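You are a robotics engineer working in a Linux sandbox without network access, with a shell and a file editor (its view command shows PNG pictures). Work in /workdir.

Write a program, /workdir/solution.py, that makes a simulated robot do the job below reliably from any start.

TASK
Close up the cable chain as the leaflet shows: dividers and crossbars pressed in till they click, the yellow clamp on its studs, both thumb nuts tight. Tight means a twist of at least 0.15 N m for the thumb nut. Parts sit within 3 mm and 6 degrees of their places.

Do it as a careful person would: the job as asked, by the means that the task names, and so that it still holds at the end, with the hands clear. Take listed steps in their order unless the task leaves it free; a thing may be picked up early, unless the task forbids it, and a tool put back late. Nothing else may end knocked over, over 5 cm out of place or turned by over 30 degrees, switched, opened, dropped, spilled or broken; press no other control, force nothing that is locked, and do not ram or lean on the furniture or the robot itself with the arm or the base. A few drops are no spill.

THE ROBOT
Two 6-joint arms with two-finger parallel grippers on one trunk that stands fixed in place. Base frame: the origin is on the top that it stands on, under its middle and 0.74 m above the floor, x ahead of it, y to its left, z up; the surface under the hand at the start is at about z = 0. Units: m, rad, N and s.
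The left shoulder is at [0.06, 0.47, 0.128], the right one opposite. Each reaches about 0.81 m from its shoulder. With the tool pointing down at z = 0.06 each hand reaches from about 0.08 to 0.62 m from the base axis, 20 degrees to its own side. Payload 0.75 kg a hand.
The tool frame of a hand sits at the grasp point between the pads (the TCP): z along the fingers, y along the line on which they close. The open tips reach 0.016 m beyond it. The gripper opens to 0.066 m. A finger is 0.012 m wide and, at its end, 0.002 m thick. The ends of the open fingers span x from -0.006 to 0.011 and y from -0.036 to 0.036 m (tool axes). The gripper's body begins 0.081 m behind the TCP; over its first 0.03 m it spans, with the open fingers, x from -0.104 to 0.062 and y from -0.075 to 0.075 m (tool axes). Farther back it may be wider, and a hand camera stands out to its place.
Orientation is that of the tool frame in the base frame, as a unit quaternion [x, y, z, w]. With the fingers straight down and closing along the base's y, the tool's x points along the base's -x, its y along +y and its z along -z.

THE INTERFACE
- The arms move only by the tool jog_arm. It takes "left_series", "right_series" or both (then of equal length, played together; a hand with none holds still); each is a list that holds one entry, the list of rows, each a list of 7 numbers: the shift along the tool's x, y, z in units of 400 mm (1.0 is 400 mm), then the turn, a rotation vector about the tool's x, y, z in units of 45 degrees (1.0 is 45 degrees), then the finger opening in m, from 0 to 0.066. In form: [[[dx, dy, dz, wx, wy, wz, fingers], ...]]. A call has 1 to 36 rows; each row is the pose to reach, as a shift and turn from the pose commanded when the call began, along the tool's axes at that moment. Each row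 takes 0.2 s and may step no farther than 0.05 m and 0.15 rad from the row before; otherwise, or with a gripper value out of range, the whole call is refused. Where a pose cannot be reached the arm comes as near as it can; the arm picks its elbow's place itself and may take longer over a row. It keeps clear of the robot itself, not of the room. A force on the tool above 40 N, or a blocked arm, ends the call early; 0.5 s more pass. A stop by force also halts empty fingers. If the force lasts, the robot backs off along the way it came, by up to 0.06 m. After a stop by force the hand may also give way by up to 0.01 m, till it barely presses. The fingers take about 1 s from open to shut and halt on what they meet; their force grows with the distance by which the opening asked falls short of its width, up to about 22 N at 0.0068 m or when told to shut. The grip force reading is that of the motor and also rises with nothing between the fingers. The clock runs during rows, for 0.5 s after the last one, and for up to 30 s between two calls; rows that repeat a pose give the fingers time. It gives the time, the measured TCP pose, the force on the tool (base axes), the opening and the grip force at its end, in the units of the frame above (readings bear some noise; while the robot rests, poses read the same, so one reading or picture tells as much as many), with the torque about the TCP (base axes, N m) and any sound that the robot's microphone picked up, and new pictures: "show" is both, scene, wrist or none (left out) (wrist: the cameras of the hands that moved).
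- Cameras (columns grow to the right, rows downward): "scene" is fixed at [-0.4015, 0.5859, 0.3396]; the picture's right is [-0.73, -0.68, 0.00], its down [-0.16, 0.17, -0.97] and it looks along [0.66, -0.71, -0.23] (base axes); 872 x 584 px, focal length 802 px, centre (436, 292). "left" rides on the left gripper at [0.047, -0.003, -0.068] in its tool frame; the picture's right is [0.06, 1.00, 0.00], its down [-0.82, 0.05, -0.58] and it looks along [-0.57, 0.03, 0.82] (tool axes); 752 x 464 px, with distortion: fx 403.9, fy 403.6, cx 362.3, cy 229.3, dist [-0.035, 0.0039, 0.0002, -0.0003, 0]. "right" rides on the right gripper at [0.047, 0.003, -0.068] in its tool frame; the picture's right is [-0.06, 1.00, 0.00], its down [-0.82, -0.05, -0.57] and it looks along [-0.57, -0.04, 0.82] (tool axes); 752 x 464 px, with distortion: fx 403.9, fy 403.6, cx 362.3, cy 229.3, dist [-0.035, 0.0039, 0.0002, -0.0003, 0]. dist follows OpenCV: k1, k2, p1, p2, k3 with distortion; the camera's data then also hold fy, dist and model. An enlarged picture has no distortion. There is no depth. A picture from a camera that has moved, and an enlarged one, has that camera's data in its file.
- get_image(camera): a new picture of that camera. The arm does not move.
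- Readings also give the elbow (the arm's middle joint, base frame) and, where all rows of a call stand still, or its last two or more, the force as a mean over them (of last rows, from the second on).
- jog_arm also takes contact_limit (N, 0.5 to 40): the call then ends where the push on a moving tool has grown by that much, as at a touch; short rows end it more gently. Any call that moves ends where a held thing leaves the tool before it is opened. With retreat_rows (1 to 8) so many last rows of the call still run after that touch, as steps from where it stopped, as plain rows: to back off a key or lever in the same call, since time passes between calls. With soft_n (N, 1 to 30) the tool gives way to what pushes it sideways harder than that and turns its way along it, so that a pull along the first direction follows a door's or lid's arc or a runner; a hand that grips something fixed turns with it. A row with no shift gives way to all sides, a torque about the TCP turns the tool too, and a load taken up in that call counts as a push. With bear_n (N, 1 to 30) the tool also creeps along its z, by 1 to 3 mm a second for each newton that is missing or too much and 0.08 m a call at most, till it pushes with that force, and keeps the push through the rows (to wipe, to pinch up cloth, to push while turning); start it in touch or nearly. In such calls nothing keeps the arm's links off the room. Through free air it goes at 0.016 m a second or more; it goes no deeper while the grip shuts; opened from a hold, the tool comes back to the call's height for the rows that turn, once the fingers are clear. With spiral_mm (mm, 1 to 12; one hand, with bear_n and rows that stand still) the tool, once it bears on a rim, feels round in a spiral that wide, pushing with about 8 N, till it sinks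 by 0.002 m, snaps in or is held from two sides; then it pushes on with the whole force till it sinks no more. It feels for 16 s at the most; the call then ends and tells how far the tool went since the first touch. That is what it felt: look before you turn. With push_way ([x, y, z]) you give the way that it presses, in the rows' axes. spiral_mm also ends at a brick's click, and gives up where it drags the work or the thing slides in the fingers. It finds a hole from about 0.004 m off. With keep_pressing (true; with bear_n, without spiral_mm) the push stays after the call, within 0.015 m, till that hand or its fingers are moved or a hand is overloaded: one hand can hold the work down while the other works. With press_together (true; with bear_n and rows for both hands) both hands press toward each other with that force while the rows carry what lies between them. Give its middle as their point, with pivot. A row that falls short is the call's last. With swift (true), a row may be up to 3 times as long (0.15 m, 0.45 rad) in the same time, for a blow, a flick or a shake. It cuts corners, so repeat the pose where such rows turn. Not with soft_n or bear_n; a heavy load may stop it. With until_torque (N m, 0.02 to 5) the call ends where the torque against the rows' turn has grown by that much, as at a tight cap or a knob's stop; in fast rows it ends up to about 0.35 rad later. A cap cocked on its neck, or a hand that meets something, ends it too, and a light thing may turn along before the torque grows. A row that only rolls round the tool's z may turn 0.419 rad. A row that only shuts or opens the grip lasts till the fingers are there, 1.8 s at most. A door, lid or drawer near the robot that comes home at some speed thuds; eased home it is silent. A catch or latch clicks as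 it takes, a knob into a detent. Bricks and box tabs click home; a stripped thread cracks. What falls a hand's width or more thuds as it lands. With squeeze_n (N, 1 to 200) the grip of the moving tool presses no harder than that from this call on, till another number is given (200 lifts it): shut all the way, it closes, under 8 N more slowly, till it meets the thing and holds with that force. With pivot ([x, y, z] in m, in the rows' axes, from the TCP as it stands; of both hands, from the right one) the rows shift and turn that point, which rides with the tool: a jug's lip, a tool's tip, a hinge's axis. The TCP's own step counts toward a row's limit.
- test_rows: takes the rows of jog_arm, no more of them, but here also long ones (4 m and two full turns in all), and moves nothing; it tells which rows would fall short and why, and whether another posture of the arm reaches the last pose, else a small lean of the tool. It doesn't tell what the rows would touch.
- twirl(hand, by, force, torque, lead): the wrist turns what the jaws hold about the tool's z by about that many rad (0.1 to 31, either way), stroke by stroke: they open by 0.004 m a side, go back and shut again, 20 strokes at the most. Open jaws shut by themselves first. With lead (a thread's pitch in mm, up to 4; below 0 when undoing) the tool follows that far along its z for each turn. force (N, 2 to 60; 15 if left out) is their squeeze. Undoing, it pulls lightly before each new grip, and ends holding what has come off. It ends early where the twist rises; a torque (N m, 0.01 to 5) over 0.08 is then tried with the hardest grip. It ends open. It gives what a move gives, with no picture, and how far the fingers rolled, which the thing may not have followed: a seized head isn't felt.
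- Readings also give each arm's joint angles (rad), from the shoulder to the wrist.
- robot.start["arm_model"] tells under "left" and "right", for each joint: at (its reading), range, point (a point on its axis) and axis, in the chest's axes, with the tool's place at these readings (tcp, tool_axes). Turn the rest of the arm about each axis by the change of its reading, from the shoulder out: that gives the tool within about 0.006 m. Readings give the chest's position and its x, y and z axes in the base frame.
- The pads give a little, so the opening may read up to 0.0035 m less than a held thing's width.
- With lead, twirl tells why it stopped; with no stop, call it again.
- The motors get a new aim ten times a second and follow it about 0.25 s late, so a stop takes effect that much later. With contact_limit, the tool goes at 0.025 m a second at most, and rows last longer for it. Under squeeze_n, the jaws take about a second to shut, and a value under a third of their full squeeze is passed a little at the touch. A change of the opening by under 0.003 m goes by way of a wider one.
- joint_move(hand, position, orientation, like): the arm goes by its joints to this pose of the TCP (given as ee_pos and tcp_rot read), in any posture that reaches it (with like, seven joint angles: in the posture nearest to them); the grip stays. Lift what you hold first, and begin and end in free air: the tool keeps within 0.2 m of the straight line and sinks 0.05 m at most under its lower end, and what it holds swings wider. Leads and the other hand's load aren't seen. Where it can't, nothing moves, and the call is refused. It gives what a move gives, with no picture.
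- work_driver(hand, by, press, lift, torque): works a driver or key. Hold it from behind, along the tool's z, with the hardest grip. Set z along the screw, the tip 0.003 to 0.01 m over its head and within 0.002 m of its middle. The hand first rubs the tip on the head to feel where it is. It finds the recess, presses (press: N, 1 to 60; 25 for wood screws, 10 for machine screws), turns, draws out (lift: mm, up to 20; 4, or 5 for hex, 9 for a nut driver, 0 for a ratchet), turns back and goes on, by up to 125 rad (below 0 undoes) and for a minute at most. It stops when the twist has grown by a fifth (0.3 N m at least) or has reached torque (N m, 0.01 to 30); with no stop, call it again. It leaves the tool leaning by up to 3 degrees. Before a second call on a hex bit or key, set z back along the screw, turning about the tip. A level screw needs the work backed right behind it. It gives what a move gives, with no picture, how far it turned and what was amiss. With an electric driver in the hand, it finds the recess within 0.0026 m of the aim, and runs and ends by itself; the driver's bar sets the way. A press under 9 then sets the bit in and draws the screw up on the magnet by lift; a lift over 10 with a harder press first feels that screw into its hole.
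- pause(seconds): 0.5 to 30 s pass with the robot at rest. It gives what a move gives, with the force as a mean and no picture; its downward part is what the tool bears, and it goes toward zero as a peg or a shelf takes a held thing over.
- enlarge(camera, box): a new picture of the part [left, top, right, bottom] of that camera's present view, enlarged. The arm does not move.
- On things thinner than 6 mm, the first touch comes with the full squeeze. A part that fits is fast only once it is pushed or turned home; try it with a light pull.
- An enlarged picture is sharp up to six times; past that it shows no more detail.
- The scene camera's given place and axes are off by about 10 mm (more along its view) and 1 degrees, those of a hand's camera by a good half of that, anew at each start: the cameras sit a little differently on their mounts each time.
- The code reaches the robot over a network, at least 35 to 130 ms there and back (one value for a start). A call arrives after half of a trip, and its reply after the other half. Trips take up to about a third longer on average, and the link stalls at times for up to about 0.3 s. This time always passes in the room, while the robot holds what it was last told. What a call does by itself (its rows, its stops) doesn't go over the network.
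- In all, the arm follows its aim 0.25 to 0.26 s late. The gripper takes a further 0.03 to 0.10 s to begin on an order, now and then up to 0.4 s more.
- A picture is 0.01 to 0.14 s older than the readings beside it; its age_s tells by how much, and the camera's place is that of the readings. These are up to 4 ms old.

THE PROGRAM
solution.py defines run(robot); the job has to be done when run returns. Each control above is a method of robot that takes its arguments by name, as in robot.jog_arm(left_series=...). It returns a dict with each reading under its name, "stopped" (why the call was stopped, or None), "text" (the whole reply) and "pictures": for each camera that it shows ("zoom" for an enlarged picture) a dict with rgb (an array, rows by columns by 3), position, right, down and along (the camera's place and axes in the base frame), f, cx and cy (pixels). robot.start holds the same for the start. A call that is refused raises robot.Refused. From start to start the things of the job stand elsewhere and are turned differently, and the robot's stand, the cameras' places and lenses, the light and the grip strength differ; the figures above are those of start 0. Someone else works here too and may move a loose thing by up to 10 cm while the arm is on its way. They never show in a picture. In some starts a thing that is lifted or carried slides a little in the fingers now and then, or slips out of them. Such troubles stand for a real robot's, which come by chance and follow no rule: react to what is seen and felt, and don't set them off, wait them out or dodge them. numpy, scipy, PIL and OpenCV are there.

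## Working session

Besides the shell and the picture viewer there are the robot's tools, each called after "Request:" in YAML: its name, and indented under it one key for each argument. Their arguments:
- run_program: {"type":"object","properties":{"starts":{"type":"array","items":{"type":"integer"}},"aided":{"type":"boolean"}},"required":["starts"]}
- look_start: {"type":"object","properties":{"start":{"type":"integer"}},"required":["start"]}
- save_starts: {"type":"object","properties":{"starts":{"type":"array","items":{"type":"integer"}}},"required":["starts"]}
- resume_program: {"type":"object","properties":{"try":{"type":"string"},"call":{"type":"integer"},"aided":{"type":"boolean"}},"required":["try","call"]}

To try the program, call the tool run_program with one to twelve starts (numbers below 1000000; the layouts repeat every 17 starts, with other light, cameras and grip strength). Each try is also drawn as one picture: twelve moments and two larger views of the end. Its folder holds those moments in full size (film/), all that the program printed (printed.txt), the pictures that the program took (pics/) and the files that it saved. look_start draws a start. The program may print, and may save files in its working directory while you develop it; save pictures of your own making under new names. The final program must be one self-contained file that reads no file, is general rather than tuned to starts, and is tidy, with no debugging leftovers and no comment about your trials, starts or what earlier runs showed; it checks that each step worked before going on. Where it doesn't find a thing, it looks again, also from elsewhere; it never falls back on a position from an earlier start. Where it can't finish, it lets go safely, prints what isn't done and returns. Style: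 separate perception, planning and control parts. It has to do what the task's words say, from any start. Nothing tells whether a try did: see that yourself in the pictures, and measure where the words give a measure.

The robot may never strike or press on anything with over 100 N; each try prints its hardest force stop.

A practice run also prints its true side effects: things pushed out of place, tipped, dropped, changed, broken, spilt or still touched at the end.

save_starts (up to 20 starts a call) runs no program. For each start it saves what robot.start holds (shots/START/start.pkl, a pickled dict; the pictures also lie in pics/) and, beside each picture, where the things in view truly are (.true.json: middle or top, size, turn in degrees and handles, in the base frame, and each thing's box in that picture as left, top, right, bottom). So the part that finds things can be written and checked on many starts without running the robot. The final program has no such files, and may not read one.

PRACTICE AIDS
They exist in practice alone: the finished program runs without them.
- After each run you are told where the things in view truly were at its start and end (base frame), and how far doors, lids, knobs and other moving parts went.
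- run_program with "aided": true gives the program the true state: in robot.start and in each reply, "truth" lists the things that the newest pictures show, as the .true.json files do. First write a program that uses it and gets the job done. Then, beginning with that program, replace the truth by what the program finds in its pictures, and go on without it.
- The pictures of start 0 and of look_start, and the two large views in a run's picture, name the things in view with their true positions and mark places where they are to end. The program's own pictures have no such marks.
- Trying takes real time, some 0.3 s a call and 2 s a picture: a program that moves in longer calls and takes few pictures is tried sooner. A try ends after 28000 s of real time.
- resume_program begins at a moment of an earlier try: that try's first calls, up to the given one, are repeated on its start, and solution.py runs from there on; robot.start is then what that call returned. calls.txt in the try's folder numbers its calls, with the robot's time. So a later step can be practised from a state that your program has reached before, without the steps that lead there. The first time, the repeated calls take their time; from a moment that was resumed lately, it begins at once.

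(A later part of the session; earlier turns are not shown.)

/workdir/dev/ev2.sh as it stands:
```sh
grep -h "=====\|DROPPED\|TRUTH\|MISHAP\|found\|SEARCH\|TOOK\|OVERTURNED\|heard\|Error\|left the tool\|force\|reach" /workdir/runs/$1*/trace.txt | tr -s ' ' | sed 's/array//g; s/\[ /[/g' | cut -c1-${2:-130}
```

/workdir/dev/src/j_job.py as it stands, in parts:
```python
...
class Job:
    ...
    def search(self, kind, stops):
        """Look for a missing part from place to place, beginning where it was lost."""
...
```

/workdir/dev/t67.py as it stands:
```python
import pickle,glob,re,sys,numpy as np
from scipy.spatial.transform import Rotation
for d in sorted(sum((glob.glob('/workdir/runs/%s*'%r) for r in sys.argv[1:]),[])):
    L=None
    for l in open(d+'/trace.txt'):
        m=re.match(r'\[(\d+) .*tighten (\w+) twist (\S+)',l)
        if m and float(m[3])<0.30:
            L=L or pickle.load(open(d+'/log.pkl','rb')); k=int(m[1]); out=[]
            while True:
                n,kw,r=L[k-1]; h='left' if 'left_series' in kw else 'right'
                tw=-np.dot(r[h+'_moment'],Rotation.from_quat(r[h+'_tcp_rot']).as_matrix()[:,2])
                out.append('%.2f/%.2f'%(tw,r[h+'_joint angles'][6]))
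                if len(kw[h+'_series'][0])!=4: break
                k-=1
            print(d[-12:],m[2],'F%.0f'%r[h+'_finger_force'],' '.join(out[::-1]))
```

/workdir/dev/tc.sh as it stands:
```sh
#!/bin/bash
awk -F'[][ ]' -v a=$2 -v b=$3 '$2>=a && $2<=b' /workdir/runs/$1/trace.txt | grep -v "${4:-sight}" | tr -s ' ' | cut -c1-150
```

```bash
cd /workdir/dev; cat > t79.py <<'E'
import glob,re,numpy as np,os
ok=[];bad=[]
for d in sorted(glob.glob('/workdir/runs/0[4-7]*')):
    if not os.path.exists(d+'/trace.txt'): continue
    kind=None; seq=[]; relay=False
    for l in open(d+'/trace.txt'):
        if '=====' in l: kind=l.split('===== ')[1][:5]; seq=[]; relay=False
        if kind!='thumb': continue
        if 'lay_down' in l: relay=True
        if 'approach' in l: relay=False
        m=re.search(r'sink \S+ 3N load \[\s*(\S+)\s+(\S+)\s+(\S+)',l)
        if m and not relay: seq.append(float(m[3])); last=(float(m[1]),float(m[2]))
        if seq and ('release' in l): ok.append(seq[-1]); seq=[]
        if seq and (' move ' in l or 'MISHAP' in l): bad.append((seq[-1],os.path.basename(d)[-3:],last)); seq=[]
print(len(ok),np.percentile(ok,[0,5,25,50,75,95,100]))
print(np.histogram(ok,np.arange(5,11.1,0.5)))
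print(len(bad)); print(sorted((b[0],b[1]) for b in bad))
E
python3 t79.py; ./tc.sh 071_start285 425 450 "sight\|move"
```

```text
147 [ 5.6  6.1  7.5  8.2  8.7  9.8 10.4]
(array([ 0,  5, 10,  1, 19, 23, 37, 25, 11, 13,  3,  0]), array([ 5. ,  5.5,  6. ,  6.5,  7. ,  7.5,  8. ,  8.5,  9. ,  9.5, 10. ,
       10.5, 11. ]))
23
[(10.6, '214'), (10.6, '239'), (11.0, '218'), (11.1, '236'), (11.1, '257'), (11.1, '269'), (11.2, '212'), (11.2, '226'), (11.3, '247'), (11.3, '290'), (11.4, '221'), (11.4, '239'), (11.4, '285'), (11.4, '291'), (11.5, '275'), (11.5, '285'), (11.6, '285'), (11.7, '218'), (11.7, '250'), (11.7, '285'), (11.8, '285'), (12.1, '214'), (12.2, '285')]
[428 600s p83] picked gap 22.8 [ 0.4 0. 2.2 0. -0.1 0. ]
[430 603s p84] fit thumb nut 0.81 152 at [ -55.5 -217.4 79.9] change [-0.1 -0. -0.5 0. 0.1 0.1]
[432 605s p85] fit thumb nut 0.92 169 at [ -58.7 -215.5 61.1] change [ 0. -0. -0.1 0.1 0.1 0.2]
[435 608s p85] aim 3 calls [-0.2 -0.1 0. ]
[436 609s p85] sink 8.0 0N load [-0.8 -0.6 11.8 -0.7 0.4 0.2] F [-2.2 -3.1 0.9]
[437 610s p85] sink 3.0 3N load [-0.5 -0.6 9.8 -0.9 0.5 0.2] F [-1.2 -0.6 2.9]
[437 610s p85] release
[440 614s p85] screw
[442 620s p86] fit thumb nut 0.97 167 at [ -58. -215.1 48.1] change [ 0.7 -0.4 -3.8 -0.1 -1. -0.5]
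[445 624s p86] aim 2 calls [ 0.3 0.5 -0. ]
[446 625s p86] sink 5.5 0N tips [ -55.4 -213.6 49.3] F [-2.8 -3.5 1.5]
[448 630s p86] roll True j 2.20 twist 0.03 gap 22.8 [ -58.1 -214.4 48.3]
```

Request:
run_program:
  starts: [293,294,295,296,297,298,299,300,301,302,303,304]

```text
start 293: the program ran to its end; ended at 842 s after 519 calls; force stops 0; side effects: none; picture: runs/072_start293/film.png
truly, at the start (base frame, m): hose clamp middle [0.427, -0.059, 0.009], turned 0.0 degrees; hose divider middle [0.205, 0.135, 0.026], turned 0.0 degrees; hose divider middle [0.205, 0.091, 0.026], turned 0.0 degrees; hose divider middle [0.205, 0.047, 0.026], turned 0.0 degrees; hose divider middle [0.205, 0.003, 0.026], turned 0.0 degrees; hose divider middle [0.205, -0.041, 0.026], turned 0.0 degrees; hose divider middle [0.205, -0.085, 0.026], turned 0.0 degrees; crossbar middle [0.126, 0.343, 0.004], turned 11.0 degrees; crossbar middle [0.259, 0.356, 0.012], turned 0.0 degrees; crossbar middle [0.306, 0.356, 0.012], turned -2.0 degrees; crossbar middle [0.352, 0.358, 0.012], turned -1.0 degrees; crossbar middle [0.476, 0.34, 0.004], turned -10.0 degrees; thumb nut middle [0.292, -0.293, 0.008], turned -153.0 degrees; thumb nut middle [0.118, -0.039, 0.008], turned -16.0 degrees; cable chain leaflet middle [0.591, -0.024, 0.133], turned -90.0 degrees
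truly, at the end (base frame, m): hose clamp middle [0.355, -0.19, 0.025], turned 90.0 degrees; hose divider middle [0.372, 0.115, 0.023], turned -90.0 degrees; hose divider middle [0.338, 0.115, 0.023], turned 90.0 degrees; hose divider middle [0.372, -0.005, 0.023], turned 90.0 degrees; hose divider middle [0.338, -0.005, 0.023], turned -90.0 degrees; hose divider middle [0.372, -0.125, 0.023], turned -90.0 degrees; crossbar middle [0.355, 0.115, 0.05], turned 90.0 degrees; crossbar middle [0.355, 0.055, 0.05], turned -90.0 degrees; crossbar middle [0.355, -0.125, 0.05], turned 90.0 degrees; crossbar middle [0.355, -0.065, 0.05], turned 90.0 degrees; crossbar middle [0.355, -0.005, 0.05], turned 90.0 degrees; thumb nut middle [0.297, -0.19, 0.042], turned 81.0 degrees; thumb nut middle [0.413, -0.19, 0.042], turned -40.0 degrees
The cable chain is closed up.
calls 519 pics 85 cpu 136

start 294: the program ran to its end; ended at 897 s after 574 calls; force stops 0; side effects: none; picture: runs/072_start294/film.png
truly, at the start (base frame, m): hose clamp middle [0.232, -0.249, 0.009], turned 117.0 degrees; hose divider middle [0.255, 0.085, 0.026], turned 0.0 degrees; hose divider middle [0.255, 0.041, 0.026], turned 0.0 degrees; hose divider middle [0.255, -0.003, 0.026], turned 0.0 degrees; hose divider middle [0.255, -0.047, 0.026], turned 0.0 degrees; hose divider middle [0.255, -0.091, 0.026], turned 0.0 degrees; hose divider middle [0.255, -0.135, 0.026], turned 0.0 degrees; crossbar middle [0.217, 0.213, 0.004], turned 27.0 degrees; crossbar middle [0.303, 0.302, 0.012], turned 0.0 degrees; crossbar middle [0.35, 0.302, 0.012], turned 1.0 degrees; crossbar middle [0.404, 0.306, 0.012], turned 3.0 degrees; crossbar middle [0.484, 0.241, 0.009],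 turned 1.0 degrees; thumb nut middle [0.116, 0.025, 0.008], turned 146.0 degrees; thumb nut middle [0.097, -0.238, 0.008], turned -167.0 degrees; cable chain leaflet middle [0.614, -0.098, 0.133], turned -96.0 degrees
truly, at the end (base frame, m): hose clamp middle [0.405, -0.24, 0.025], turned -90.0 degrees; hose divider middle [0.422, 0.065, 0.023], turned -89.0 degrees; hose divider middle [0.388, 0.065, 0.023], turned -90.0 degrees; hose divider middle [0.388, -0.175, 0.023], turned 90.0 degrees; hose divider middle [0.422, -0.055, 0.023], turned 90.0 degrees; hose divider middle [0.388, -0.055, 0.023], turned 90.0 degrees; hose divider middle [0.422, -0.175, 0.023], turned -90.0 degrees; crossbar middle [0.405, -0.175, 0.05], turned -90.0 degrees; crossbar middle [0.405, 0.065, 0.05], turned 90.0 degrees; crossbar middle [0.405, -0.055, 0.05], turned 90.0 degrees; crossbar middle [0.405, 0.005, 0.05], turned 90.0 degrees; crossbar middle [0.405, -0.115, 0.05], turned 90.0 degrees; thumb nut middle [0.463, -0.24, 0.042], turned 115.0 degrees; thumb nut middle [0.347, -0.24, 0.042], turned 48.0 degrees
right arm stopped in row 2 (right hand): the held thing left the tool; the commanded pose is now the measured one
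The cable chain is closed up.
calls 574 pics 88 cpu 114

start 295: the program ran to its end; ended at 872 s after 572 calls; force stops 0; side effects: none; picture: runs/072_start295/film.png
truly, at the start (base frame, m): hose clamp middle [0.238, -0.248, 0.009], turned 5.0 degrees; hose divider middle [0.255, 0.135, 0.026], turned 0.0 degrees; hose divider middle [0.255, 0.091, 0.026], turned 0.0 degrees; hose divider middle [0.255, 0.047, 0.026], turned 0.0 degrees; hose divider middle [0.255, 0.003, 0.026], turned 0.0 degrees; hose divider middle [0.255, -0.041, 0.026], turned 0.0 degrees; hose divider middle [0.255, -0.085, 0.026], turned 0.0 degrees; crossbar middle [0.166, 0.341, 0.004], turned 33.0 degrees; crossbar middle [0.289, 0.357, 0.012], turned 3.0 degrees; crossbar middle [0.35, 0.352, 0.012], turned 1.0 degrees; crossbar middle [0.402, 0.354, 0.012], turned -2.0 degrees; crossbar middle [0.53, 0.323, 0.004], turned -17.0 degrees; thumb nut middle [0.296, 0.063, 0.008], turned -90.0 degrees; thumb nut middle [0.314, -0.127, 0.008], turned 20.0 degrees; cable chain leaflet middle [0.598, 0.024, 0.133], turned -84.0 degrees
truly, at the end (base frame, m): hose clamp middle [0.405, -0.19, 0.025], turned 90.0 degrees; hose divider middle [0.422, 0.115, 0.023], turned -91.0 degrees; hose divider middle [0.388, 0.115, 0.023], turned 90.0 degrees; hose divider middle [0.388, -0.125, 0.023], turned -90.0 degrees; hose divider middle [0.422, -0.005, 0.023], turned 90.0 degrees; hose divider middle [0.388, -0.005, 0.023], turned 90.0 degrees; hose divider middle [0.422, -0.125, 0.023], turned 90.0 degrees; crossbar middle [0.405, 0.055, 0.05], turned -90.0 degrees; crossbar middle [0.405, -0.005, 0.05], turned -90.0 degrees; crossbar middle [0.405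, -0.125, 0.05], turned -90.0 degrees; crossbar middle [0.405, -0.065, 0.05], turned -90.0 degrees; crossbar middle [0.405, 0.115, 0.05], turned 90.0 degrees; thumb nut middle [0.463, -0.19, 0.042], turned 140.0 degrees; thumb nut middle [0.347, -0.19, 0.042], turned -98.0 degrees
The cable chain is closed up.
calls 572 pics 87 cpu 98

start 296: the program ran to its end; ended at 853 s after 570 calls; force stops 0; side effects: none; picture: runs/072_start296/film.png
truly, at the start (base frame, m): hose clamp middle [0.17, -0.343, 0.009], turned 172.0 degrees; hose divider middle [0.205, 0.085, 0.026], turned 0.0 degrees; hose divider middle [0.205, 0.041, 0.026], turned 0.0 degrees; hose divider middle [0.205, -0.003, 0.026], turned 0.0 degrees; hose divider middle [0.205, -0.047, 0.026], turned 0.0 degrees; hose divider middle [0.205, -0.091, 0.026], turned 0.0 degrees; hose divider middle [0.205, -0.135, 0.026], turned 0.0 degrees; crossbar middle [0.085, 0.288, 0.004], turned 6.0 degrees; crossbar middle [0.166, 0.252, 0.01], turned -22.0 degrees; crossbar middle [0.3, 0.302, 0.012], turned 1.0 degrees; crossbar middle [0.349, 0.302, 0.012], turned -2.0 degrees; crossbar middle [0.505, 0.307, 0.004], turned -8.0 degrees; thumb nut middle [0.409, -0.367, 0.008], turned -16.0 degrees; thumb nut middle [0.205, -0.22, 0.008], turned 9.0 degrees; cable chain leaflet middle [0.596, -0.077, 0.133], turned -88.0 degrees
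truly, at the end (base frame, m): hose clamp middle [0.355, -0.24, 0.025], turned -90.0 degrees; hose divider middle [0.372, 0.065, 0.023], turned -91.0 degrees; hose divider middle [0.338, 0.065, 0.023], turned 90.0 degrees; hose divider middle [0.338, -0.175, 0.023], turned -90.0 degrees; hose divider middle [0.338, -0.055, 0.023], turned -90.0 degrees; hose divider middle [0.372, -0.175, 0.023], turned -90.0 degrees; crossbar middle [0.355, 0.065, 0.05], turned 90.0 degrees; crossbar middle [0.355, -0.175, 0.05], turned 90.0 degrees; crossbar middle [0.355, 0.005, 0.05], turned 90.0 degrees; crossbar middle [0.355, -0.115, 0.05], turned -90.0 degrees; crossbar middle [0.355, -0.055, 0.05], turned 90.0 degrees; thumb nut middle [0.413, -0.24, 0.042], turned -100.0 degrees; thumb nut middle [0.297, -0.24, 0.042], turned -130.0 degrees
the crossbar is not in its place
a clamp is not where it was
The cable chain is closed up.
calls 570 pics 95 cpu 108

start 297: the program ran to its end; ended at 811 s after 503 calls; force stops 0; side effects: none; picture: runs/072_start297/film.png
truly, at the start (base frame, m): hose clamp middle [0.12, -0.181, 0.009], turned 62.0 degrees; hose divider middle [0.255, 0.235, 0.026], turned 0.0 degrees; hose divider middle [0.255, 0.191, 0.026], turned 0.0 degrees; hose divider middle [0.255, 0.147, 0.026], turned 0.0 degrees; hose divider middle [0.255, 0.103, 0.026], turned 0.0 degrees; hose divider middle [0.255, 0.059, 0.026], turned 0.0 degrees; hose divider middle [0.255, 0.015, 0.026], turned 0.0 degrees; crossbar middle [0.152, 0.319, 0.004], turned 23.0 degrees; crossbar middle [0.229, 0.392, 0.009], turned -10.0 degrees; crossbar middle [0.349, 0.454, 0.012], turned 2.0 degrees; crossbar middle [0.518, 0.357, 0.004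], turned 0.0 degrees; crossbar middle [0.498, 0.493, 0.004], turned 22.0 degrees; thumb nut middle [0.419, -0.237, 0.008], turned -150.0 degrees
truly, at the end (base frame, m): hose clamp middle [0.405, -0.09, 0.025], turned -90.0 degrees; hose divider middle [0.422, 0.215, 0.023], turned -90.0 degrees; hose divider middle [0.388, -0.025, 0.023], turned 90.0 degrees; hose divider middle [0.422, 0.095, 0.023], turned -90.0 degrees; hose divider middle [0.388, 0.095, 0.023], turned -90.0 degrees; hose divider middle [0.422, -0.025, 0.023], turned -90.0 degrees; crossbar middle [0.405, 0.215, 0.05], turned 90.0 degrees; crossbar middle [0.405, 0.095, 0.05], turned -90.0 degrees; crossbar middle [0.405, 0.155, 0.05], turned 90.0 degrees; crossbar middle [0.405, -0.025, 0.05], turned 90.0 degrees; crossbar middle [0.405, 0.035, 0.05], turned -90.0 degrees; thumb nut middle [0.463, -0.09, 0.042], turned 169.0 degrees; thumb nut middle [0.347, -0.09, 0.042], turned 83.0 degrees
The cable chain is closed up.
calls 503 pics 82 cpu 102

start 298: the program ran to its end; ended at 882 s after 581 calls; force stops 0; side effects: none; picture: runs/072_start298/film.png
truly, at the start (base frame, m): hose clamp middle [0.23, -0.188, 0.009], turned -16.0 degrees; hose divider middle [0.255, 0.185, 0.026], turned 0.0 degrees; hose divider middle [0.255, 0.141, 0.026], turned 0.0 degrees; hose divider middle [0.255, 0.097, 0.026], turned 0.0 degrees; hose divider middle [0.255, 0.053, 0.026], turned 0.0 degrees; hose divider middle [0.255, 0.009, 0.026], turned 0.0 degrees; hose divider middle [0.255, -0.035, 0.026], turned 0.0 degrees; crossbar middle [0.15, 0.305, 0.004], turned 15.0 degrees; crossbar middle [0.35, 0.402, 0.012], turned 1.0 degrees; crossbar middle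 [0.39, 0.402, 0.012], turned 1.0 degrees; crossbar middle [0.513, 0.359, 0.004], turned -13.0 degrees; thumb nut middle [0.397, -0.23, 0.008], turned -55.0 degrees; thumb nut middle [0.403, -0.348, 0.008], turned 15.0 degrees; cable chain leaflet middle [0.605, -0.028, 0.133], turned -84.0 degrees
truly, at the end (base frame, m): hose clamp middle [0.405, -0.14, 0.025], turned 90.0 degrees; hose divider middle [0.422, 0.165, 0.023], turned -90.0 degrees; hose divider middle [0.388, 0.165, 0.023], turned 89.0 degrees; hose divider middle [0.388, -0.075, 0.023], turned 90.0 degrees; hose divider middle [0.422, 0.045, 0.023], turned -90.0 degrees; hose divider middle [0.388, 0.045, 0.023], turned 90.0 degrees; hose divider middle [0.422, -0.075, 0.023], turned 90.0 degrees; crossbar middle [0.405, 0.105, 0.05], turned 90.0 degrees; crossbar middle [0.405, -0.015, 0.05], turned -90.0 degrees; crossbar middle [0.405, 0.165, 0.05], turned 90.0 degrees; crossbar middle [0.405, 0.045, 0.05], turned -90.0 degrees; crossbar middle [0.405, -0.075, 0.05], turned 90.0 degrees; thumb nut middle [0.347, -0.14, 0.042], turned -128.0 degrees; thumb nut middle [0.463, -0.14, 0.042], turned -72.0 degrees
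the fingers do not get around the divider
The cable chain is closed up.
calls 581 pics 86 cpu 85

start 299: the program ran to its end; ended at 934 s after 623 calls; force stops 0; side effects: none; picture: runs/072_start299/film.png
truly, at the start (base frame, m): hose clamp middle [0.215, -0.337, 0.009], turned -164.0 degrees; hose divider middle [0.155, 0.035, 0.026], turned 0.0 degrees; hose divider middle [0.155, -0.009, 0.026], turned 0.0 degrees; hose divider middle [0.155, -0.053, 0.026], turned 0.0 degrees; hose divider middle [0.155, -0.097, 0.026], turned 0.0 degrees; hose divider middle [0.155, -0.141, 0.026], turned 0.0 degrees; hose divider middle [0.155, -0.185, 0.026], turned 0.0 degrees; crossbar middle [0.061, 0.249, 0.004], turned -12.0 degrees; crossbar middle [0.198, 0.258, 0.012], turned 0.0 degrees; crossbar middle [0.257, 0.254, 0.012], turned 2.0 degrees; crossbar middle [0.301, 0.256, 0.012], turned -4.0 degrees; crossbar middle [0.48, 0.222, 0.004], turned -4.0 degrees; thumb nut middle [0.38, -0.091, 0.008], turned -8.0 degrees; thumb nut middle [0.335, -0.385, 0.008], turned -176.0 degrees; cable chain leaflet middle [0.541, -0.068, 0.133], turned -91.0 degrees
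truly, at the end (base frame, m): hose clamp middle [0.305, -0.291, 0.025], turned -90.0 degrees; hose divider middle [0.322, 0.015, 0.023], turned -90.0 degrees; hose divider middle [0.288, 0.015, 0.023], turned 90.0 degrees; hose divider middle [0.288, -0.225, 0.023], turned -90.0 degrees; hose divider middle [0.322, -0.105, 0.023], turned 90.0 degrees; hose divider middle [0.288, -0.105, 0.023], turned -90.0 degrees; hose divider middle [0.322, -0.225, 0.023], turned -90.0 degrees; crossbar middle [0.305, 0.015, 0.05], turned -90.0 degrees; crossbar middle [0.305, -0.225, 0.05], turned 90.0 degrees; crossbar middle [0.305, -0.165, 0.05], turned -90.0 degrees; crossbar middle [0.305, -0.105, 0.05], turned 90.0 degrees; crossbar middle [0.305, -0.045, 0.05], turned 90.0 degrees; thumb nut middle [0.363, -0.29, 0.042], turned -100.0 degrees; thumb nut middle [0.247, -0.29, 0.042], turned 78.0 degrees; cable chain leaflet middle [0.541, -0.068, 0.133], turned -91.0 degrees
left arm stopped in row 8 (left hand): the held thing left the tool; the commanded pose is now the measured one
the crossbar does not go home
The cable chain is closed up.
calls 623 pics 101 cpu 132

start 300: the program ran to its end; ended at 1039 s after 664 calls; force stops 0; side effects: none; picture: runs/072_start300/film.png
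truly, at the start (base frame, m): hose clamp middle [0.483, -0.406, 0.009], turned 159.0 degrees; hose divider middle [0.255, 0.085, 0.026], turned 0.0 degrees; hose divider middle [0.255, 0.041, 0.026], turned 0.0 degrees; hose divider middle [0.255, -0.003, 0.026], turned 0.0 degrees; hose divider middle [0.255, -0.047, 0.026], turned 0.0 degrees; hose divider middle [0.255, -0.091, 0.026], turned 0.0 degrees; hose divider middle [0.255, -0.135, 0.026], turned 0.0 degrees; crossbar middle [0.152, 0.291, 0.004], turned -37.0 degrees; crossbar middle [0.298, 0.308, 0.012], turned 0.0 degrees; crossbar middle [0.36, 0.308, 0.012], turned 1.0 degrees; crossbar middle [0.402, 0.308, 0.012], turned -1.0 degrees; crossbar middle [0.55, 0.314, 0.004], turned 7.0 degrees; thumb nut middle [0.331, -0.325, 0.008], turned -158.0 degrees; thumb nut middle [0.33, -0.406, 0.008], turned 131.0 degrees; cable chain leaflet middle [0.635, -0.051, 0.133], turned -88.0 degrees
truly, at the end (base frame, m): hose clamp middle [0.406, -0.24, 0.025], turned 90.0 degrees; hose divider middle [0.422, 0.065, 0.023], turned -90.0 degrees; hose divider middle [0.388, 0.065, 0.023], turned 90.0 degrees; hose divider middle [0.388, -0.175, 0.023], turned -89.0 degrees; hose divider middle [0.422, -0.055, 0.023], turned 90.0 degrees; hose divider middle [0.388, -0.055, 0.023], turned -90.0 degrees; hose divider middle [0.422, -0.175, 0.023], turned -90.0 degrees; crossbar middle [0.405, -0.055, 0.05], turned -90.0 degrees; crossbar middle [0.405, 0.005, 0.05], turned 90.0 degrees; crossbar middle [0.405, 0.065, 0.05], turned 90.0 degrees; crossbar middle [0.405, -0.175, 0.05], turned 90.0 degrees; crossbar middle [0.405, -0.115, 0.05], turned -90.0 degrees; thumb nut middle [0.347, -0.24, 0.042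], turned -97.0 degrees; thumb nut middle [0.463, -0.24, 0.042], turned 52.0 degrees
left arm stopped in row 8 (left hand): the held thing left the tool; the commanded pose is now the measured one
right arm stopped in row 9 (right hand): the held thing left the tool; the commanded pose is now the measured one
the crossbar does not go home
The cable chain is closed up.
calls 664 pics 104 cpu 143

start 301: the program ran to its end; ended at 790 s after 527 calls; force stops 0; side effects: none; picture: runs/072_start301/film.png
truly, at the start (base frame, m): hose clamp middle [0.219, -0.393, 0.009], turned 39.0 degrees; hose divider middle [0.155, 0.135, 0.026], turned 0.0 degrees; hose divider middle [0.155, 0.091, 0.026], turned 0.0 degrees; hose divider middle [0.155, 0.047, 0.026], turned 0.0 degrees; hose divider middle [0.155, 0.003, 0.026], turned 0.0 degrees; hose divider middle [0.155, -0.041, 0.026], turned 0.0 degrees; hose divider middle [0.155, -0.085, 0.026], turned 0.0 degrees; crossbar middle [0.042, 0.255, 0.004], turned 2.0 degrees; crossbar middle [0.183, 0.353, 0.012], turned -2.0 degrees; crossbar middle [0.25, 0.355, 0.012], turned 0.0 degrees; crossbar middle [0.302, 0.358, 0.012], turned -1.0 degrees; crossbar middle [0.474, 0.324, 0.004], turned -11.0 degrees; thumb nut middle [0.44, -0.408, 0.008], turned -75.0 degrees; thumb nut middle [0.071, -0.046, 0.008], turned 128.0 degrees; cable chain leaflet middle [0.507, -0.11, 0.133], turned -95.0 degrees
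truly, at the end (base frame, m): hose clamp middle [0.305, -0.19, 0.025], turned 90.0 degrees; hose divider middle [0.322, 0.115, 0.023], turned -91.0 degrees; hose divider middle [0.288, 0.115, 0.023], turned 90.0 degrees; hose divider middle [0.288, -0.125, 0.023], turned -89.0 degrees; hose divider middle [0.322, -0.005, 0.023], turned 90.0 degrees; hose divider middle [0.288, -0.005, 0.023], turned -90.0 degrees; hose divider middle [0.322, -0.125, 0.023], turned -90.0 degrees; crossbar middle [0.305, 0.055, 0.05], turned 90.0 degrees; crossbar middle [0.305, 0.115, 0.05], turned 90.0 degrees; crossbar middle [0.305, -0.005, 0.05], turned -90.0 degrees; crossbar middle [0.305, -0.125, 0.05], turned -90.0 degrees; crossbar middle [0.305, -0.065, 0.05], turned 90.0 degrees; thumb nut middle [0.247, -0.19, 0.042], turned 175.0 degrees; cable chain leaflet middle [0.507, -0.11, 0.133], turned -95.0 degrees
The cable chain is closed up.
calls 527 pics 82 cpu 84

start 302: the program ran to its end; ended at 842 s after 548 calls; force stops 0; side effects: none; picture: runs/072_start302/film.png
truly, at the start (base frame, m): hose clamp middle [0.354, -0.321, 0.009], turned -51.0 degrees; hose divider middle [0.205, 0.135, 0.026], turned 0.0 degrees; hose divider middle [0.205, 0.091, 0.026], turned 0.0 degrees; hose divider middle [0.205, 0.047, 0.026], turned 0.0 degrees; hose divider middle [0.205, 0.003, 0.026], turned 0.0 degrees; hose divider middle [0.205, -0.041, 0.026], turned 0.0 degrees; hose divider middle [0.205, -0.085, 0.026], turned 0.0 degrees; crossbar middle [0.175, 0.278, 0.008], turned 22.0 degrees; crossbar middle [0.286, 0.354, 0.012], turned 0.0 degrees; crossbar middle [0.352, 0.358, 0.012], turned -1.0 degrees; crossbar middle [0.53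, 0.219, 0.004], turned -4.0 degrees; thumb nut middle [0.261, -0.256, 0.008], turned 166.0 degrees; thumb nut middle [0.072, -0.087, 0.008], turned 166.0 degrees; cable chain leaflet middle [0.59, -0.071, 0.133], turned -89.0 degrees
truly, at the end (base frame, m): hose clamp middle [0.355, -0.191, 0.025], turned 90.0 degrees; hose divider middle [0.372, 0.115, 0.023], turned -90.0 degrees; hose divider middle [0.338, 0.115, 0.023], turned 90.0 degrees; hose divider middle [0.338, -0.125, 0.023], turned -90.0 degrees; hose divider middle [0.372, -0.005, 0.023], turned 90.0 degrees; hose divider middle [0.338, -0.005, 0.023], turned 90.0 degrees; hose divider middle [0.372, -0.125, 0.023], turned 90.0 degrees; crossbar middle [0.355, 0.115, 0.05], turned 90.0 degrees; crossbar middle [0.355, 0.055, 0.05], turned -90.0 degrees; crossbar middle [0.355, -0.005, 0.05], turned -90.0 degrees; crossbar middle [0.355, -0.125, 0.05], turned 90.0 degrees; crossbar middle [0.355, -0.065, 0.05], turned -90.0 degrees; thumb nut middle [0.297, -0.19, 0.042], turned 21.0 degrees; thumb nut middle [0.413, -0.19, 0.042], turned 21.0 degrees
the crossbar is not in its place
The cable chain is closed up.
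calls 548 pics 89 cpu 90

start 303: the program ran to its end; ended at 761 s after 475 calls; force stops 0; side effects: none; picture: runs/072_start303/film.png
truly, at the start (base frame, m): hose clamp middle [0.135, -0.265, 0.009], turned -175.0 degrees; hose divider middle [0.255, 0.035, 0.026], turned 0.0 degrees; hose divider middle [0.255, -0.009, 0.026], turned 0.0 degrees; hose divider middle [0.255, -0.053, 0.026], turned 0.0 degrees; hose divider middle [0.255, -0.097, 0.026], turned 0.0 degrees; hose divider middle [0.255, -0.141, 0.026], turned 0.0 degrees; hose divider middle [0.255, -0.185, 0.026], turned 0.0 degrees; crossbar middle [0.218, 0.173, 0.004], turned 27.0 degrees; crossbar middle [0.298, 0.258, 0.012], turned 0.0 degrees; crossbar middle [0.35, 0.252, 0.012], turned 1.0 degrees; crossbar middle [0.402, 0.258, 0.012], turned -1.0 degrees; crossbar middle [0.539, 0.203, 0.004], turned 14.0 degrees; thumb nut middle [0.374, -0.464, 0.008], turned 135.0 degrees; thumb nut middle [0.178, -0.124, 0.008], turned 106.0 degrees; cable chain leaflet middle [0.634, -0.1, 0.133], turned -84.0 degrees
truly, at the end (base frame, m): hose clamp middle [0.405, -0.29, 0.025], turned 90.0 degrees; hose divider middle [0.422, 0.015, 0.023], turned -90.0 degrees; hose divider middle [0.388, 0.015, 0.023], turned 90.0 degrees; hose divider middle [0.388, -0.225, 0.023], turned -89.0 degrees; hose divider middle [0.422, -0.105, 0.023], turned 90.0 degrees; hose divider middle [0.388, -0.105, 0.023], turned -90.0 degrees; hose divider middle [0.422, -0.225, 0.023], turned -90.0 degrees; crossbar middle [0.405, -0.225, 0.05], turned -90.0 degrees; crossbar middle [0.405, -0.165, 0.05], turned 90.0 degrees; crossbar middle [0.405, -0.105, 0.05], turned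 90.0 degrees; crossbar middle [0.405, 0.015, 0.05], turned 90.0 degrees; crossbar middle [0.405, -0.045, 0.05], turned 90.0 degrees; thumb nut middle [0.347, -0.29, 0.042], turned 176.0 degrees; thumb nut middle [0.463, -0.29, 0.042], turned 49.0 degrees
The cable chain is closed up.
calls 475 pics 84 cpu 95

start 304: the program ran to its end; ended at 887 s after 596 calls; force stops 0; side effects: none; picture: runs/072_start304/film.png
truly, at the start (base frame, m): hose clamp middle [0.21, -0.258, 0.009], turned -75.0 degrees; hose divider middle [0.255, 0.135, 0.026], turned 0.0 degrees; hose divider middle [0.255, 0.091, 0.026], turned 0.0 degrees; hose divider middle [0.255, 0.047, 0.026], turned 0.0 degrees; hose divider middle [0.255, 0.003, 0.026], turned 0.0 degrees; hose divider middle [0.255, -0.041, 0.026], turned 0.0 degrees; hose divider middle [0.255, -0.085, 0.026], turned 0.0 degrees; crossbar middle [0.244, 0.281, 0.009], turned 10.0 degrees; crossbar middle [0.298, 0.358, 0.012], turned 0.0 degrees; crossbar middle [0.35, 0.352, 0.012], turned 1.0 degrees; crossbar middle [0.402, 0.358, 0.012], turned -1.0 degrees; crossbar middle [0.576, 0.316, 0.004], turned -12.0 degrees; thumb nut middle [0.319, -0.004, 0.008], turned 50.0 degrees; thumb nut middle [0.456, -0.356, 0.008], turned 102.0 degrees; cable chain leaflet middle [0.62, 0.016, 0.133], turned -91.0 degrees
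truly, at the end (base frame, m): hose clamp middle [0.405, -0.19, 0.025], turned 90.0 degrees; hose divider middle [0.422, 0.115, 0.023], turned -90.0 degrees; hose divider middle [0.388, 0.115, 0.023], turned -90.0 degrees; hose divider middle [0.422, -0.005, 0.023], turned 91.0 degrees; hose divider middle [0.388, -0.005, 0.023], turned -90.0 degrees; hose divider middle [0.422, -0.125, 0.023], turned -90.0 degrees; crossbar middle [0.405, -0.005, 0.05], turned 90.0 degrees; crossbar middle [0.405, -0.125, 0.05], turned 90.0 degrees; crossbar middle [0.405, -0.065, 0.05], turned -90.0 degrees; crossbar middle [0.405, 0.115, 0.05], turned 90.0 degrees; crossbar middle [0.405, 0.055, 0.05], turned 90.0 degrees; thumb nut middle [0.463, -0.19, 0.042], turned 24.0 degrees
left arm stopped in row 13 (left hand): the held thing left the tool; the commanded pose is now the measured one
a crossbar is not where it was
The cable chain is closed up.
calls 596 pics 95 cpu 114
```

```bash
cd /workdir/dev; for n in 294 296 298 299 300 302 304; do echo "== $n"; ./ev2.sh 072_start$n | grep -v "heard: snap\|=====" | cut -c1-140; done; python3 t67.py 072 072
```

```text
== 294
[225 376s p49] ! stopped in row 2 (right hand): the held thing left the tool; the commanded pose is now the None
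[226 376s p49] MISHAP right arm stopped in row 2 (right hand): the held thing left the tool; the commanded pose is now the measure
[230 380s p49] SEARCH crossbar [-174.2 44.9 42.9]
[233 390s p50] found crossbar [-152.4 42.6 14.4 0.4 0.7 -90.4] tilt 1
== 296
[358 514s p70] MISHAP the crossbar is not in its place
[394 555s p77] MISHAP a clamp is not where it was
[398 567s p77] SEARCH clamp [-185.1 -318.4 9.2]
[402 578s p78] found clamp [-231.5 -280.6 9.8 0.4 0.5 -1.2] tilt 1
== 298
[147 246s p34] MISHAP the fingers do not get around the divider
== 299
[301 467s p63] ! stopped in row 8 (left hand): the held thing left the tool; the commanded pose is now the None
[302 468s p63] MISHAP left arm stopped in row 8 (left hand): the held thing left the tool; the commanded pose is now the measured 
[305 471s p63] SEARCH crossbar [-213.1 312.6 93.5]
[307 476s p64] found crossbar [-240.8 369.2 0.3 -0.4 -1.1 -89.5] tilt 1
[414 575s p77] MISHAP the crossbar does not go home
[418 579s p77] approach left cost 0.0 margin 6 final False part [-3.1 90.4 50.4] hold [-0. 34. 3.] OVERTURNED
[431 616s p79] TOOK OVER gap 20.9 20.9 [0.5 3.1 -0.3 -0.2 0.1 0. ] [1.1 0.1 2.3 2.4 0.9 -1.2] [0.9 0.2 2.2 2.3 1. -1. ]
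== 300
[178 283s p40] ! stopped in row 8 (left hand): the held thing left the tool; the commanded pose is now the None
[179 284s p40] MISHAP left arm stopped in row 8 (left hand): the held thing left the tool; the commanded pose is now the measured 
[183 288s p40] SEARCH crossbar [-120.4 280.8 89.3]
[185 294s p41] found crossbar [-93.6 385.6 11.3 -3.3 -9.3 40.5] tilt 10
[255 423s p54] ! stopped in row 9 (right hand): the held thing left the tool; the commanded pose is now the None
[256 424s p54] MISHAP right arm stopped in row 9 (right hand): the held thing left the tool; the commanded pose is now the measure
[259 426s p54] SEARCH crossbar [-152.6 31.6 95.4]
[262 436s p55] found crossbar [-243.5 41.7 0.8 -1.4 -2.1 -59. ] tilt 2
[317 511s p63] MISHAP the crossbar does not go home
[321 516s p63] approach right cost 0.0 margin 6 final False part [-0.2 -90.4 50.3] hold [-0. 34. 3.] OVERTURNED
[334 554s p65] TOOK OVER gap 21.2 21.3 [-1.1 -2.4 -0.6 0.4 0.4 -0.2] [1.1 0.1 2.3 2.6 0.9 -1.2] [0.9 0.1 2.2 2.3 0.9 -1.1]
== 302
[87 156s p24] ! heard: pop
[238 372s p50] MISHAP the crossbar is not in its place
== 304
[261 402s p54] ! stopped in row 13 (left hand): the held thing left the tool; the commanded pose is now the None
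[262 403s p54] MISHAP left arm stopped in row 13 (left hand): the held thing left the tool; the commanded pose is now the measured
[266 407s p54] SEARCH crossbar [-15.5 119.4 84.9]
[268 414s p55] found crossbar [-23.4 256.2 7.3 -0.5 3.5 61.4] tilt 3
[310 476s p64] found crossbar [-11.2 21.5 65.5 -0.1 -2.5 -90.2] tilt 2
[310 476s p64] MISHAP a crossbar is not where it was
072_start293 True F22 -0.00/-2.41 0.20/-2.35 0.16/-2.27 0.13/-2.18 0.07/-2.10 0.17/-2.03 0.26/-1.95 0.20/-1.87 0.26/-1.79 0.13/-1.70
072_start293 True F22 -0.00/-2.41 0.20/-2.35 0.16/-2.27 0.13/-2.18 0.07/-2.10 0.17/-2.03 0.26/-1.95 0.20/-1.87 0.26/-1.79 0.13/-1.70
072_start296 True F33 -0.02/-2.24 0.27/-2.18 0.26/-2.10 0.22/-2.01 0.16/-1.93
072_start296 True F33 -0.02/-2.24 0.27/-2.18 0.26/-2.10 0.22/-2.01 0.16/-1.93
072_start299 True F32 0.04/-2.27 0.27/-2.21 0.19/-2.13 0.17/-2.04 0.17/-1.96
072_start299 True F32 0.04/-2.27 0.27/-2.21 0.19/-2.13 0.17/-2.04 0.17/-1.96
072_start300 True F22 -0.03/-2.43 0.14/-2.36 0.21/-2.29 0.23/-2.21 0.16/-2.12 0.15/-2.04 0.15/-1.96
072_start300 True F22 -0.03/-2.43 0.14/-2.36 0.21/-2.29 0.23/-2.21 0.16/-2.12 0.15/-2.04 0.15/-1.96
072_start304 True F34 0.06/-2.32 0.28/-2.26 0.22/-2.18 0.18/-2.10 0.08/-2.01
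072_start304 True F34 0.06/-2.32 0.28/-2.26 0.22/-2.18 0.18/-2.10 0.08/-2.01
```

```bash
cd /workdir/dev; ./tc.sh 072_start302 74 112 "sight\|move"; echo ...; ./tc.sh 072_start302 222 262 "sight\|move"; echo; echo 298; ./tc.sh 072_start298 136 165 "sight"; grep -n "class Ear" -A42 src/e_calibration.py
```

```text
[77 144s p22] picked gap 2.9 [ 0.1 0. 0.6 0. -0.1 0. ]
[79 148s p23] fit divider 0.76 48 at [ 19.1 -28.5 64. ] change [-0.3 0.1 0.8 0. -0.8 -0.1]
[81 150s p24] fit divider 0.95 64 at [ 18.9 -30.3 32.2] change [ 0.4 -0.1 -1.2 0.1 0.3 0.2]
[85 154s p24] ! heard: snap
[87 156s p24] ! heard: pop
[88 157s p24] aim 7 calls [0.1 0.7 0.1]
[89 158s p24] sink -2.6 0N load [-0.7 -0.4 1.3 0. -0.2 0.6] F [1.3 0.8 1.3]
[90 159s p24] sink 0.0 3N load [-0.8 -0.2 0.7 0.1 -0.2 0.7] F [3.6 5. 3.6]
[91 160s p24] ! heard: snap
[91 160s p24] sink 1.0 6N load [-0.6 -0.2 -0.6 0.1 -0.3 0.6] F [0.9 3.9 5.7]
[91 160s p24] release
[94 164s p24] ===== divider [-17. -30. 23.]
[95 168s p24] approach left cost 0.2 margin 6 final True part [-150. -66. 26.] hold [0. 0. 2.] yaw 0>90 lean 0
[97 172s p25] fit divider 0.91 76 at [-149.8 -66. 26. ] change [ 0.2 0. -0. 0.2 -0.1 0.3]
[99 174s p26] fit divider 0.89 82 at [-149.8 -66. 25.8] change [ 0. -0. -0.2 -0.4 0.7 -0.1]
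[103 179s p26] picked gap 2.9 [0.7 0. 0.5 0. 0.1 0. ]
[105 183s p27] fit divider 0.94 102 at [-16.4 -32.2 53.3] change [ 0. -0. 0.3 0.1 -0.5 0.2]
[107 185s p28] fit divider 0.87 75 at [-17. -30.7 33.8] change [-0. 0. 0. -0.1 -0. -0.1]
[107 185s p28] aim 0 calls [-0.4 0. 0. ]
[108 186s p28] sink 6.8 0N load [-0.1 0.5 5. 0.6 0.2 0. ] F [-3.1 4.4 2.2]
[109 187s p28] sink 3.0 3N load [-0. 0.2 1.4 0.8 0.2 0. ] F [-1.1 1.7 3.5]
[110 188s p28] ! heard: snap
[110 188s p28] sink 1.0 6N load [0.1 0. 0.2 0.8 0.2 0. ] F [-3.8 6.8 4.8]
[110 188s p28] release
...
[223 358s p48] aim 7 calls [ 0.5 -0.2 -0.4]
[224 358s p48] sink 4.4 0N load [ 0.9 0.2 9.2 -0.8 1.1 -0.4] F [ 2. -6.8 5.4]
[225 360s p48] sink 3.0 3N load [ 1.3 0.2 8.3 -0.7 1. -0.4] F [-2.2 5.3 3.3]
[226 360s p48] sink 3.0 3N load [ 1. 0.6 6.5 -0.4 1.1 -0.5] F [ 0.9 -2.2 4.9]
[227 362s p48] sink 3.0 3N load [ 1. 0.7 6.3 -0.4 1.1 -0.5] F [ 1.2 -5.4 7.4]
[229 362s p49] fit crossbar 0.77 231 at [ 0.3 -88.4 58.6] change [-0. 0. 1.1 -2.2 -0.1 -0. ]
[231 366s p49] aim 1 calls [0.4 0.3 0. ]
[232 367s p49] sink 15.5 0N load [-0.3 0.1 7. 0.7 -1.2 -0.1] F [-3. 7.6 1.8]
[233 368s p49] sink 3.0 3N load [-0.7 0.2 2.5 0.9 -1. -0.1] F [-4.3 12.4 -0.4]
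[233 368s p49] release
[236 371s p49] inspect
[238 372s p50] fit crossbar 0.95 197 at [ 3.9 -90. 51.8] change [-0.2 -4.6 -0.8 0.7 1.9 -0.2]
[238 372s p50] MISHAP the crossbar is not in its place
[238 372s p50] RECOVER
[242 376s p50] ===== crossbar [ 0. -90. 50.]
[243 380s p50] approach right cost 0.1 margin 6 final True part [ 3.9 -90. 51.8] hold [-0. 24. -5.] yaw -0>180 lean 0
[245 383s p51] fit crossbar 0.97 212 at [ -0.5 -89.9 52.3] change [ 0. 4.4 0.5 0.7 0.3 -0. ]
[247 384s p52] fit crossbar 0.90 292 at [ -0.2 -89.9 51.6] change [ 0.1 -0.3 -0.7 -0.4 0. 0. ]
[249 387s p52] sink 3.4 0N tips [-23.7 -90.6 45.6] F [-5.9 -8.2 -0.3]
[252 390s p52] picked gap 20.9 [ 0.7 0. -1.3 0. 0. 0. ]
[254 398s p53] fit crossbar 0.88 297 at [ 0. -91.5 83.8] change [ 0.2 0. -0.2 0.1 -0.5 0.4]
[256 399s p54] fit crossbar 0.92 302 at [ -0.3 -91.1 63.1] change [-0. 0. 0.1 -0. -0.1 -0. ]
[259 403s p54] aim 3 calls [ 0.5 0. -0.1]
[260 404s p54] sink 11.5 0N load [ 1.7 1.8 8.1 -0.2 -0.2 -0. ] F [-1.9 -1.8 3.9]
[261 405s p54] sink 3.0 3N load [ 2.3 2.2 8. -0.1 -0.3 0.1] F [-6. -7.7 4.9]

298
[136 230s p32] sink 3.0 3N load [-0.7 0.1 2.8 -0.1 -0. 0.1] F [1.4 2.7 4.1]
[137 231s p32] sink 1.0 6N load [-0.8 -0. 0.3 -0.3 0.1 0.1] F [-0.5 1.6 5.1]
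[138 232s p32] ! heard: snap
[138 232s p32] sink 1.0 10N load [-0.3 0.6 -0.6 -0.2 -0. 0.1] F [-0.7 -1.1 9.6]
[138 232s p32] release
[141 236s p32] move r off [ 0.9 0.7 -1.6] bias [-0. -3. 3. -2. 2. -0.]
[141 236s p32] ===== divider [ -17. -150. 23.]
[141 236s p32] approach right cost 1.9 margin 6 final True part [-150. 22. 26.] hold [-0. 0. 2.] yaw 0>90 lean -20
[142 241s p32] move r off [-1.1 -1. 0.1] bias [-1. -0. -2. -3. 3. -1.]
[143 241s p33] fit divider 0.96 78 at [-149.8 22. 26.1] change [ 0.2 -0. 0.1 -0. -0.2 0.2]
[144 243s p33] move r off [-0.2 -0. 0.9] bias [-1. -2. -2. -3. 0. 0.]
[145 243s p34] fit divider 0.96 125 at [-149.2 22. 25.7] change [ 0.6 -0. -0.4 -0. -0.6 -0.4]
[146 245s p34] move r off [ 1. -2.5 -9.7] bias [ -1. -2. -11. -3. 6. -1.]
[147 246s p34] MISHAP the fingers do not get around the divider
[147 246s p34] RECOVER
[151 250s p34] move r off [-0.4 0.2 0.3] bias [ 0. 3. -5. 0. 3. 0.]
[151 250s p34] ===== divider [ -17. -150. 23.]
[152 255s p34] move r off [ 0.3 0.2 -1.1] bias [ 1. 2. -5. -1. 4. 1.]
[152 255s p34] approach left cost 2.2 margin 6 final True part [-149.2 22. 25.7] hold [0. 0. 2.] yaw -0>90 lean 20
[153 258s p34] move l off [1. 1.4 2.7] bias [ 2. 1. -2. 1. 0. 1.]
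[154 258s p35] fit divider 0.95 55 at [-149.9 22. 25.9] change [-0.6 -0. 0.2 0.1 0.7 0.7]
[155 260s p35] move l off [-0.8 0.1 0.6] bias [ 1. 1. -2. 1. -2. -1.]
[156 260s p36] fit divider 0.93 74 at [-150. 22. 26.] change [-0.1 -0. 0.2 -0.5 0. -0.5]
[157 261s p36] move l off [ 0.8 -0.2 0.7] bias [ 1. 1. -2. 2. -2. -1.]
[160 265s p36] move l off [ 1.4 -0.9 -0.9] bias [ 1. -1. 1. 2. -2. -1.]
[160 265s p36] picked gap 2.8 [0.7 0. 1.9 0. 0.2 0. ]
[161 270s p36] move l off [ 1.2 -0.5 16. ] bias [ 1. -1. 9. 2. -9. -1.]
[162 270s p37] fit divider 0.89 84 at [ -15.8 -150.7 71.9] change [ 0.1 0.1 0.1 0.3 -0.2 -0.2]
[163 271s p37] move l off [-0.2 1.2 1. ] bias [ 1. 3. 3. 2. -6. 2.]
[164 271s p38] fit divider 0.76 88 at [ -17.3 -149.4 35.9] change [-0.5 -0.1 0.1 -0.2 1.6 0.2]
[165 273s p38] aim 1 calls [ 0. -0.1 0. ]
78:class Ear:
79-    """The sounds of parts that snap in or pop out again."""
80-
81-    def __init__(self):
82-        self.sounds, self.mark = [], 0
83-
84-    def listen(self, reply):
85-        self.sounds += re.findall('snap|pop', reply.get('heard') or '')
86-
87-    def await_click(self):
88-        self.mark = len(self.sounds)
89-
90-    @property
91-    def has_clicked(self):
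92-        """Whether the awaited click has come, with no part popping out after it."""
93-        return self.sounds[self.mark:][-1:] == ['snap']
94-
95-    @property
96-    def snapped_in(self):
97-        return self.sounds.count('snap') - self.sounds.count('pop')
```

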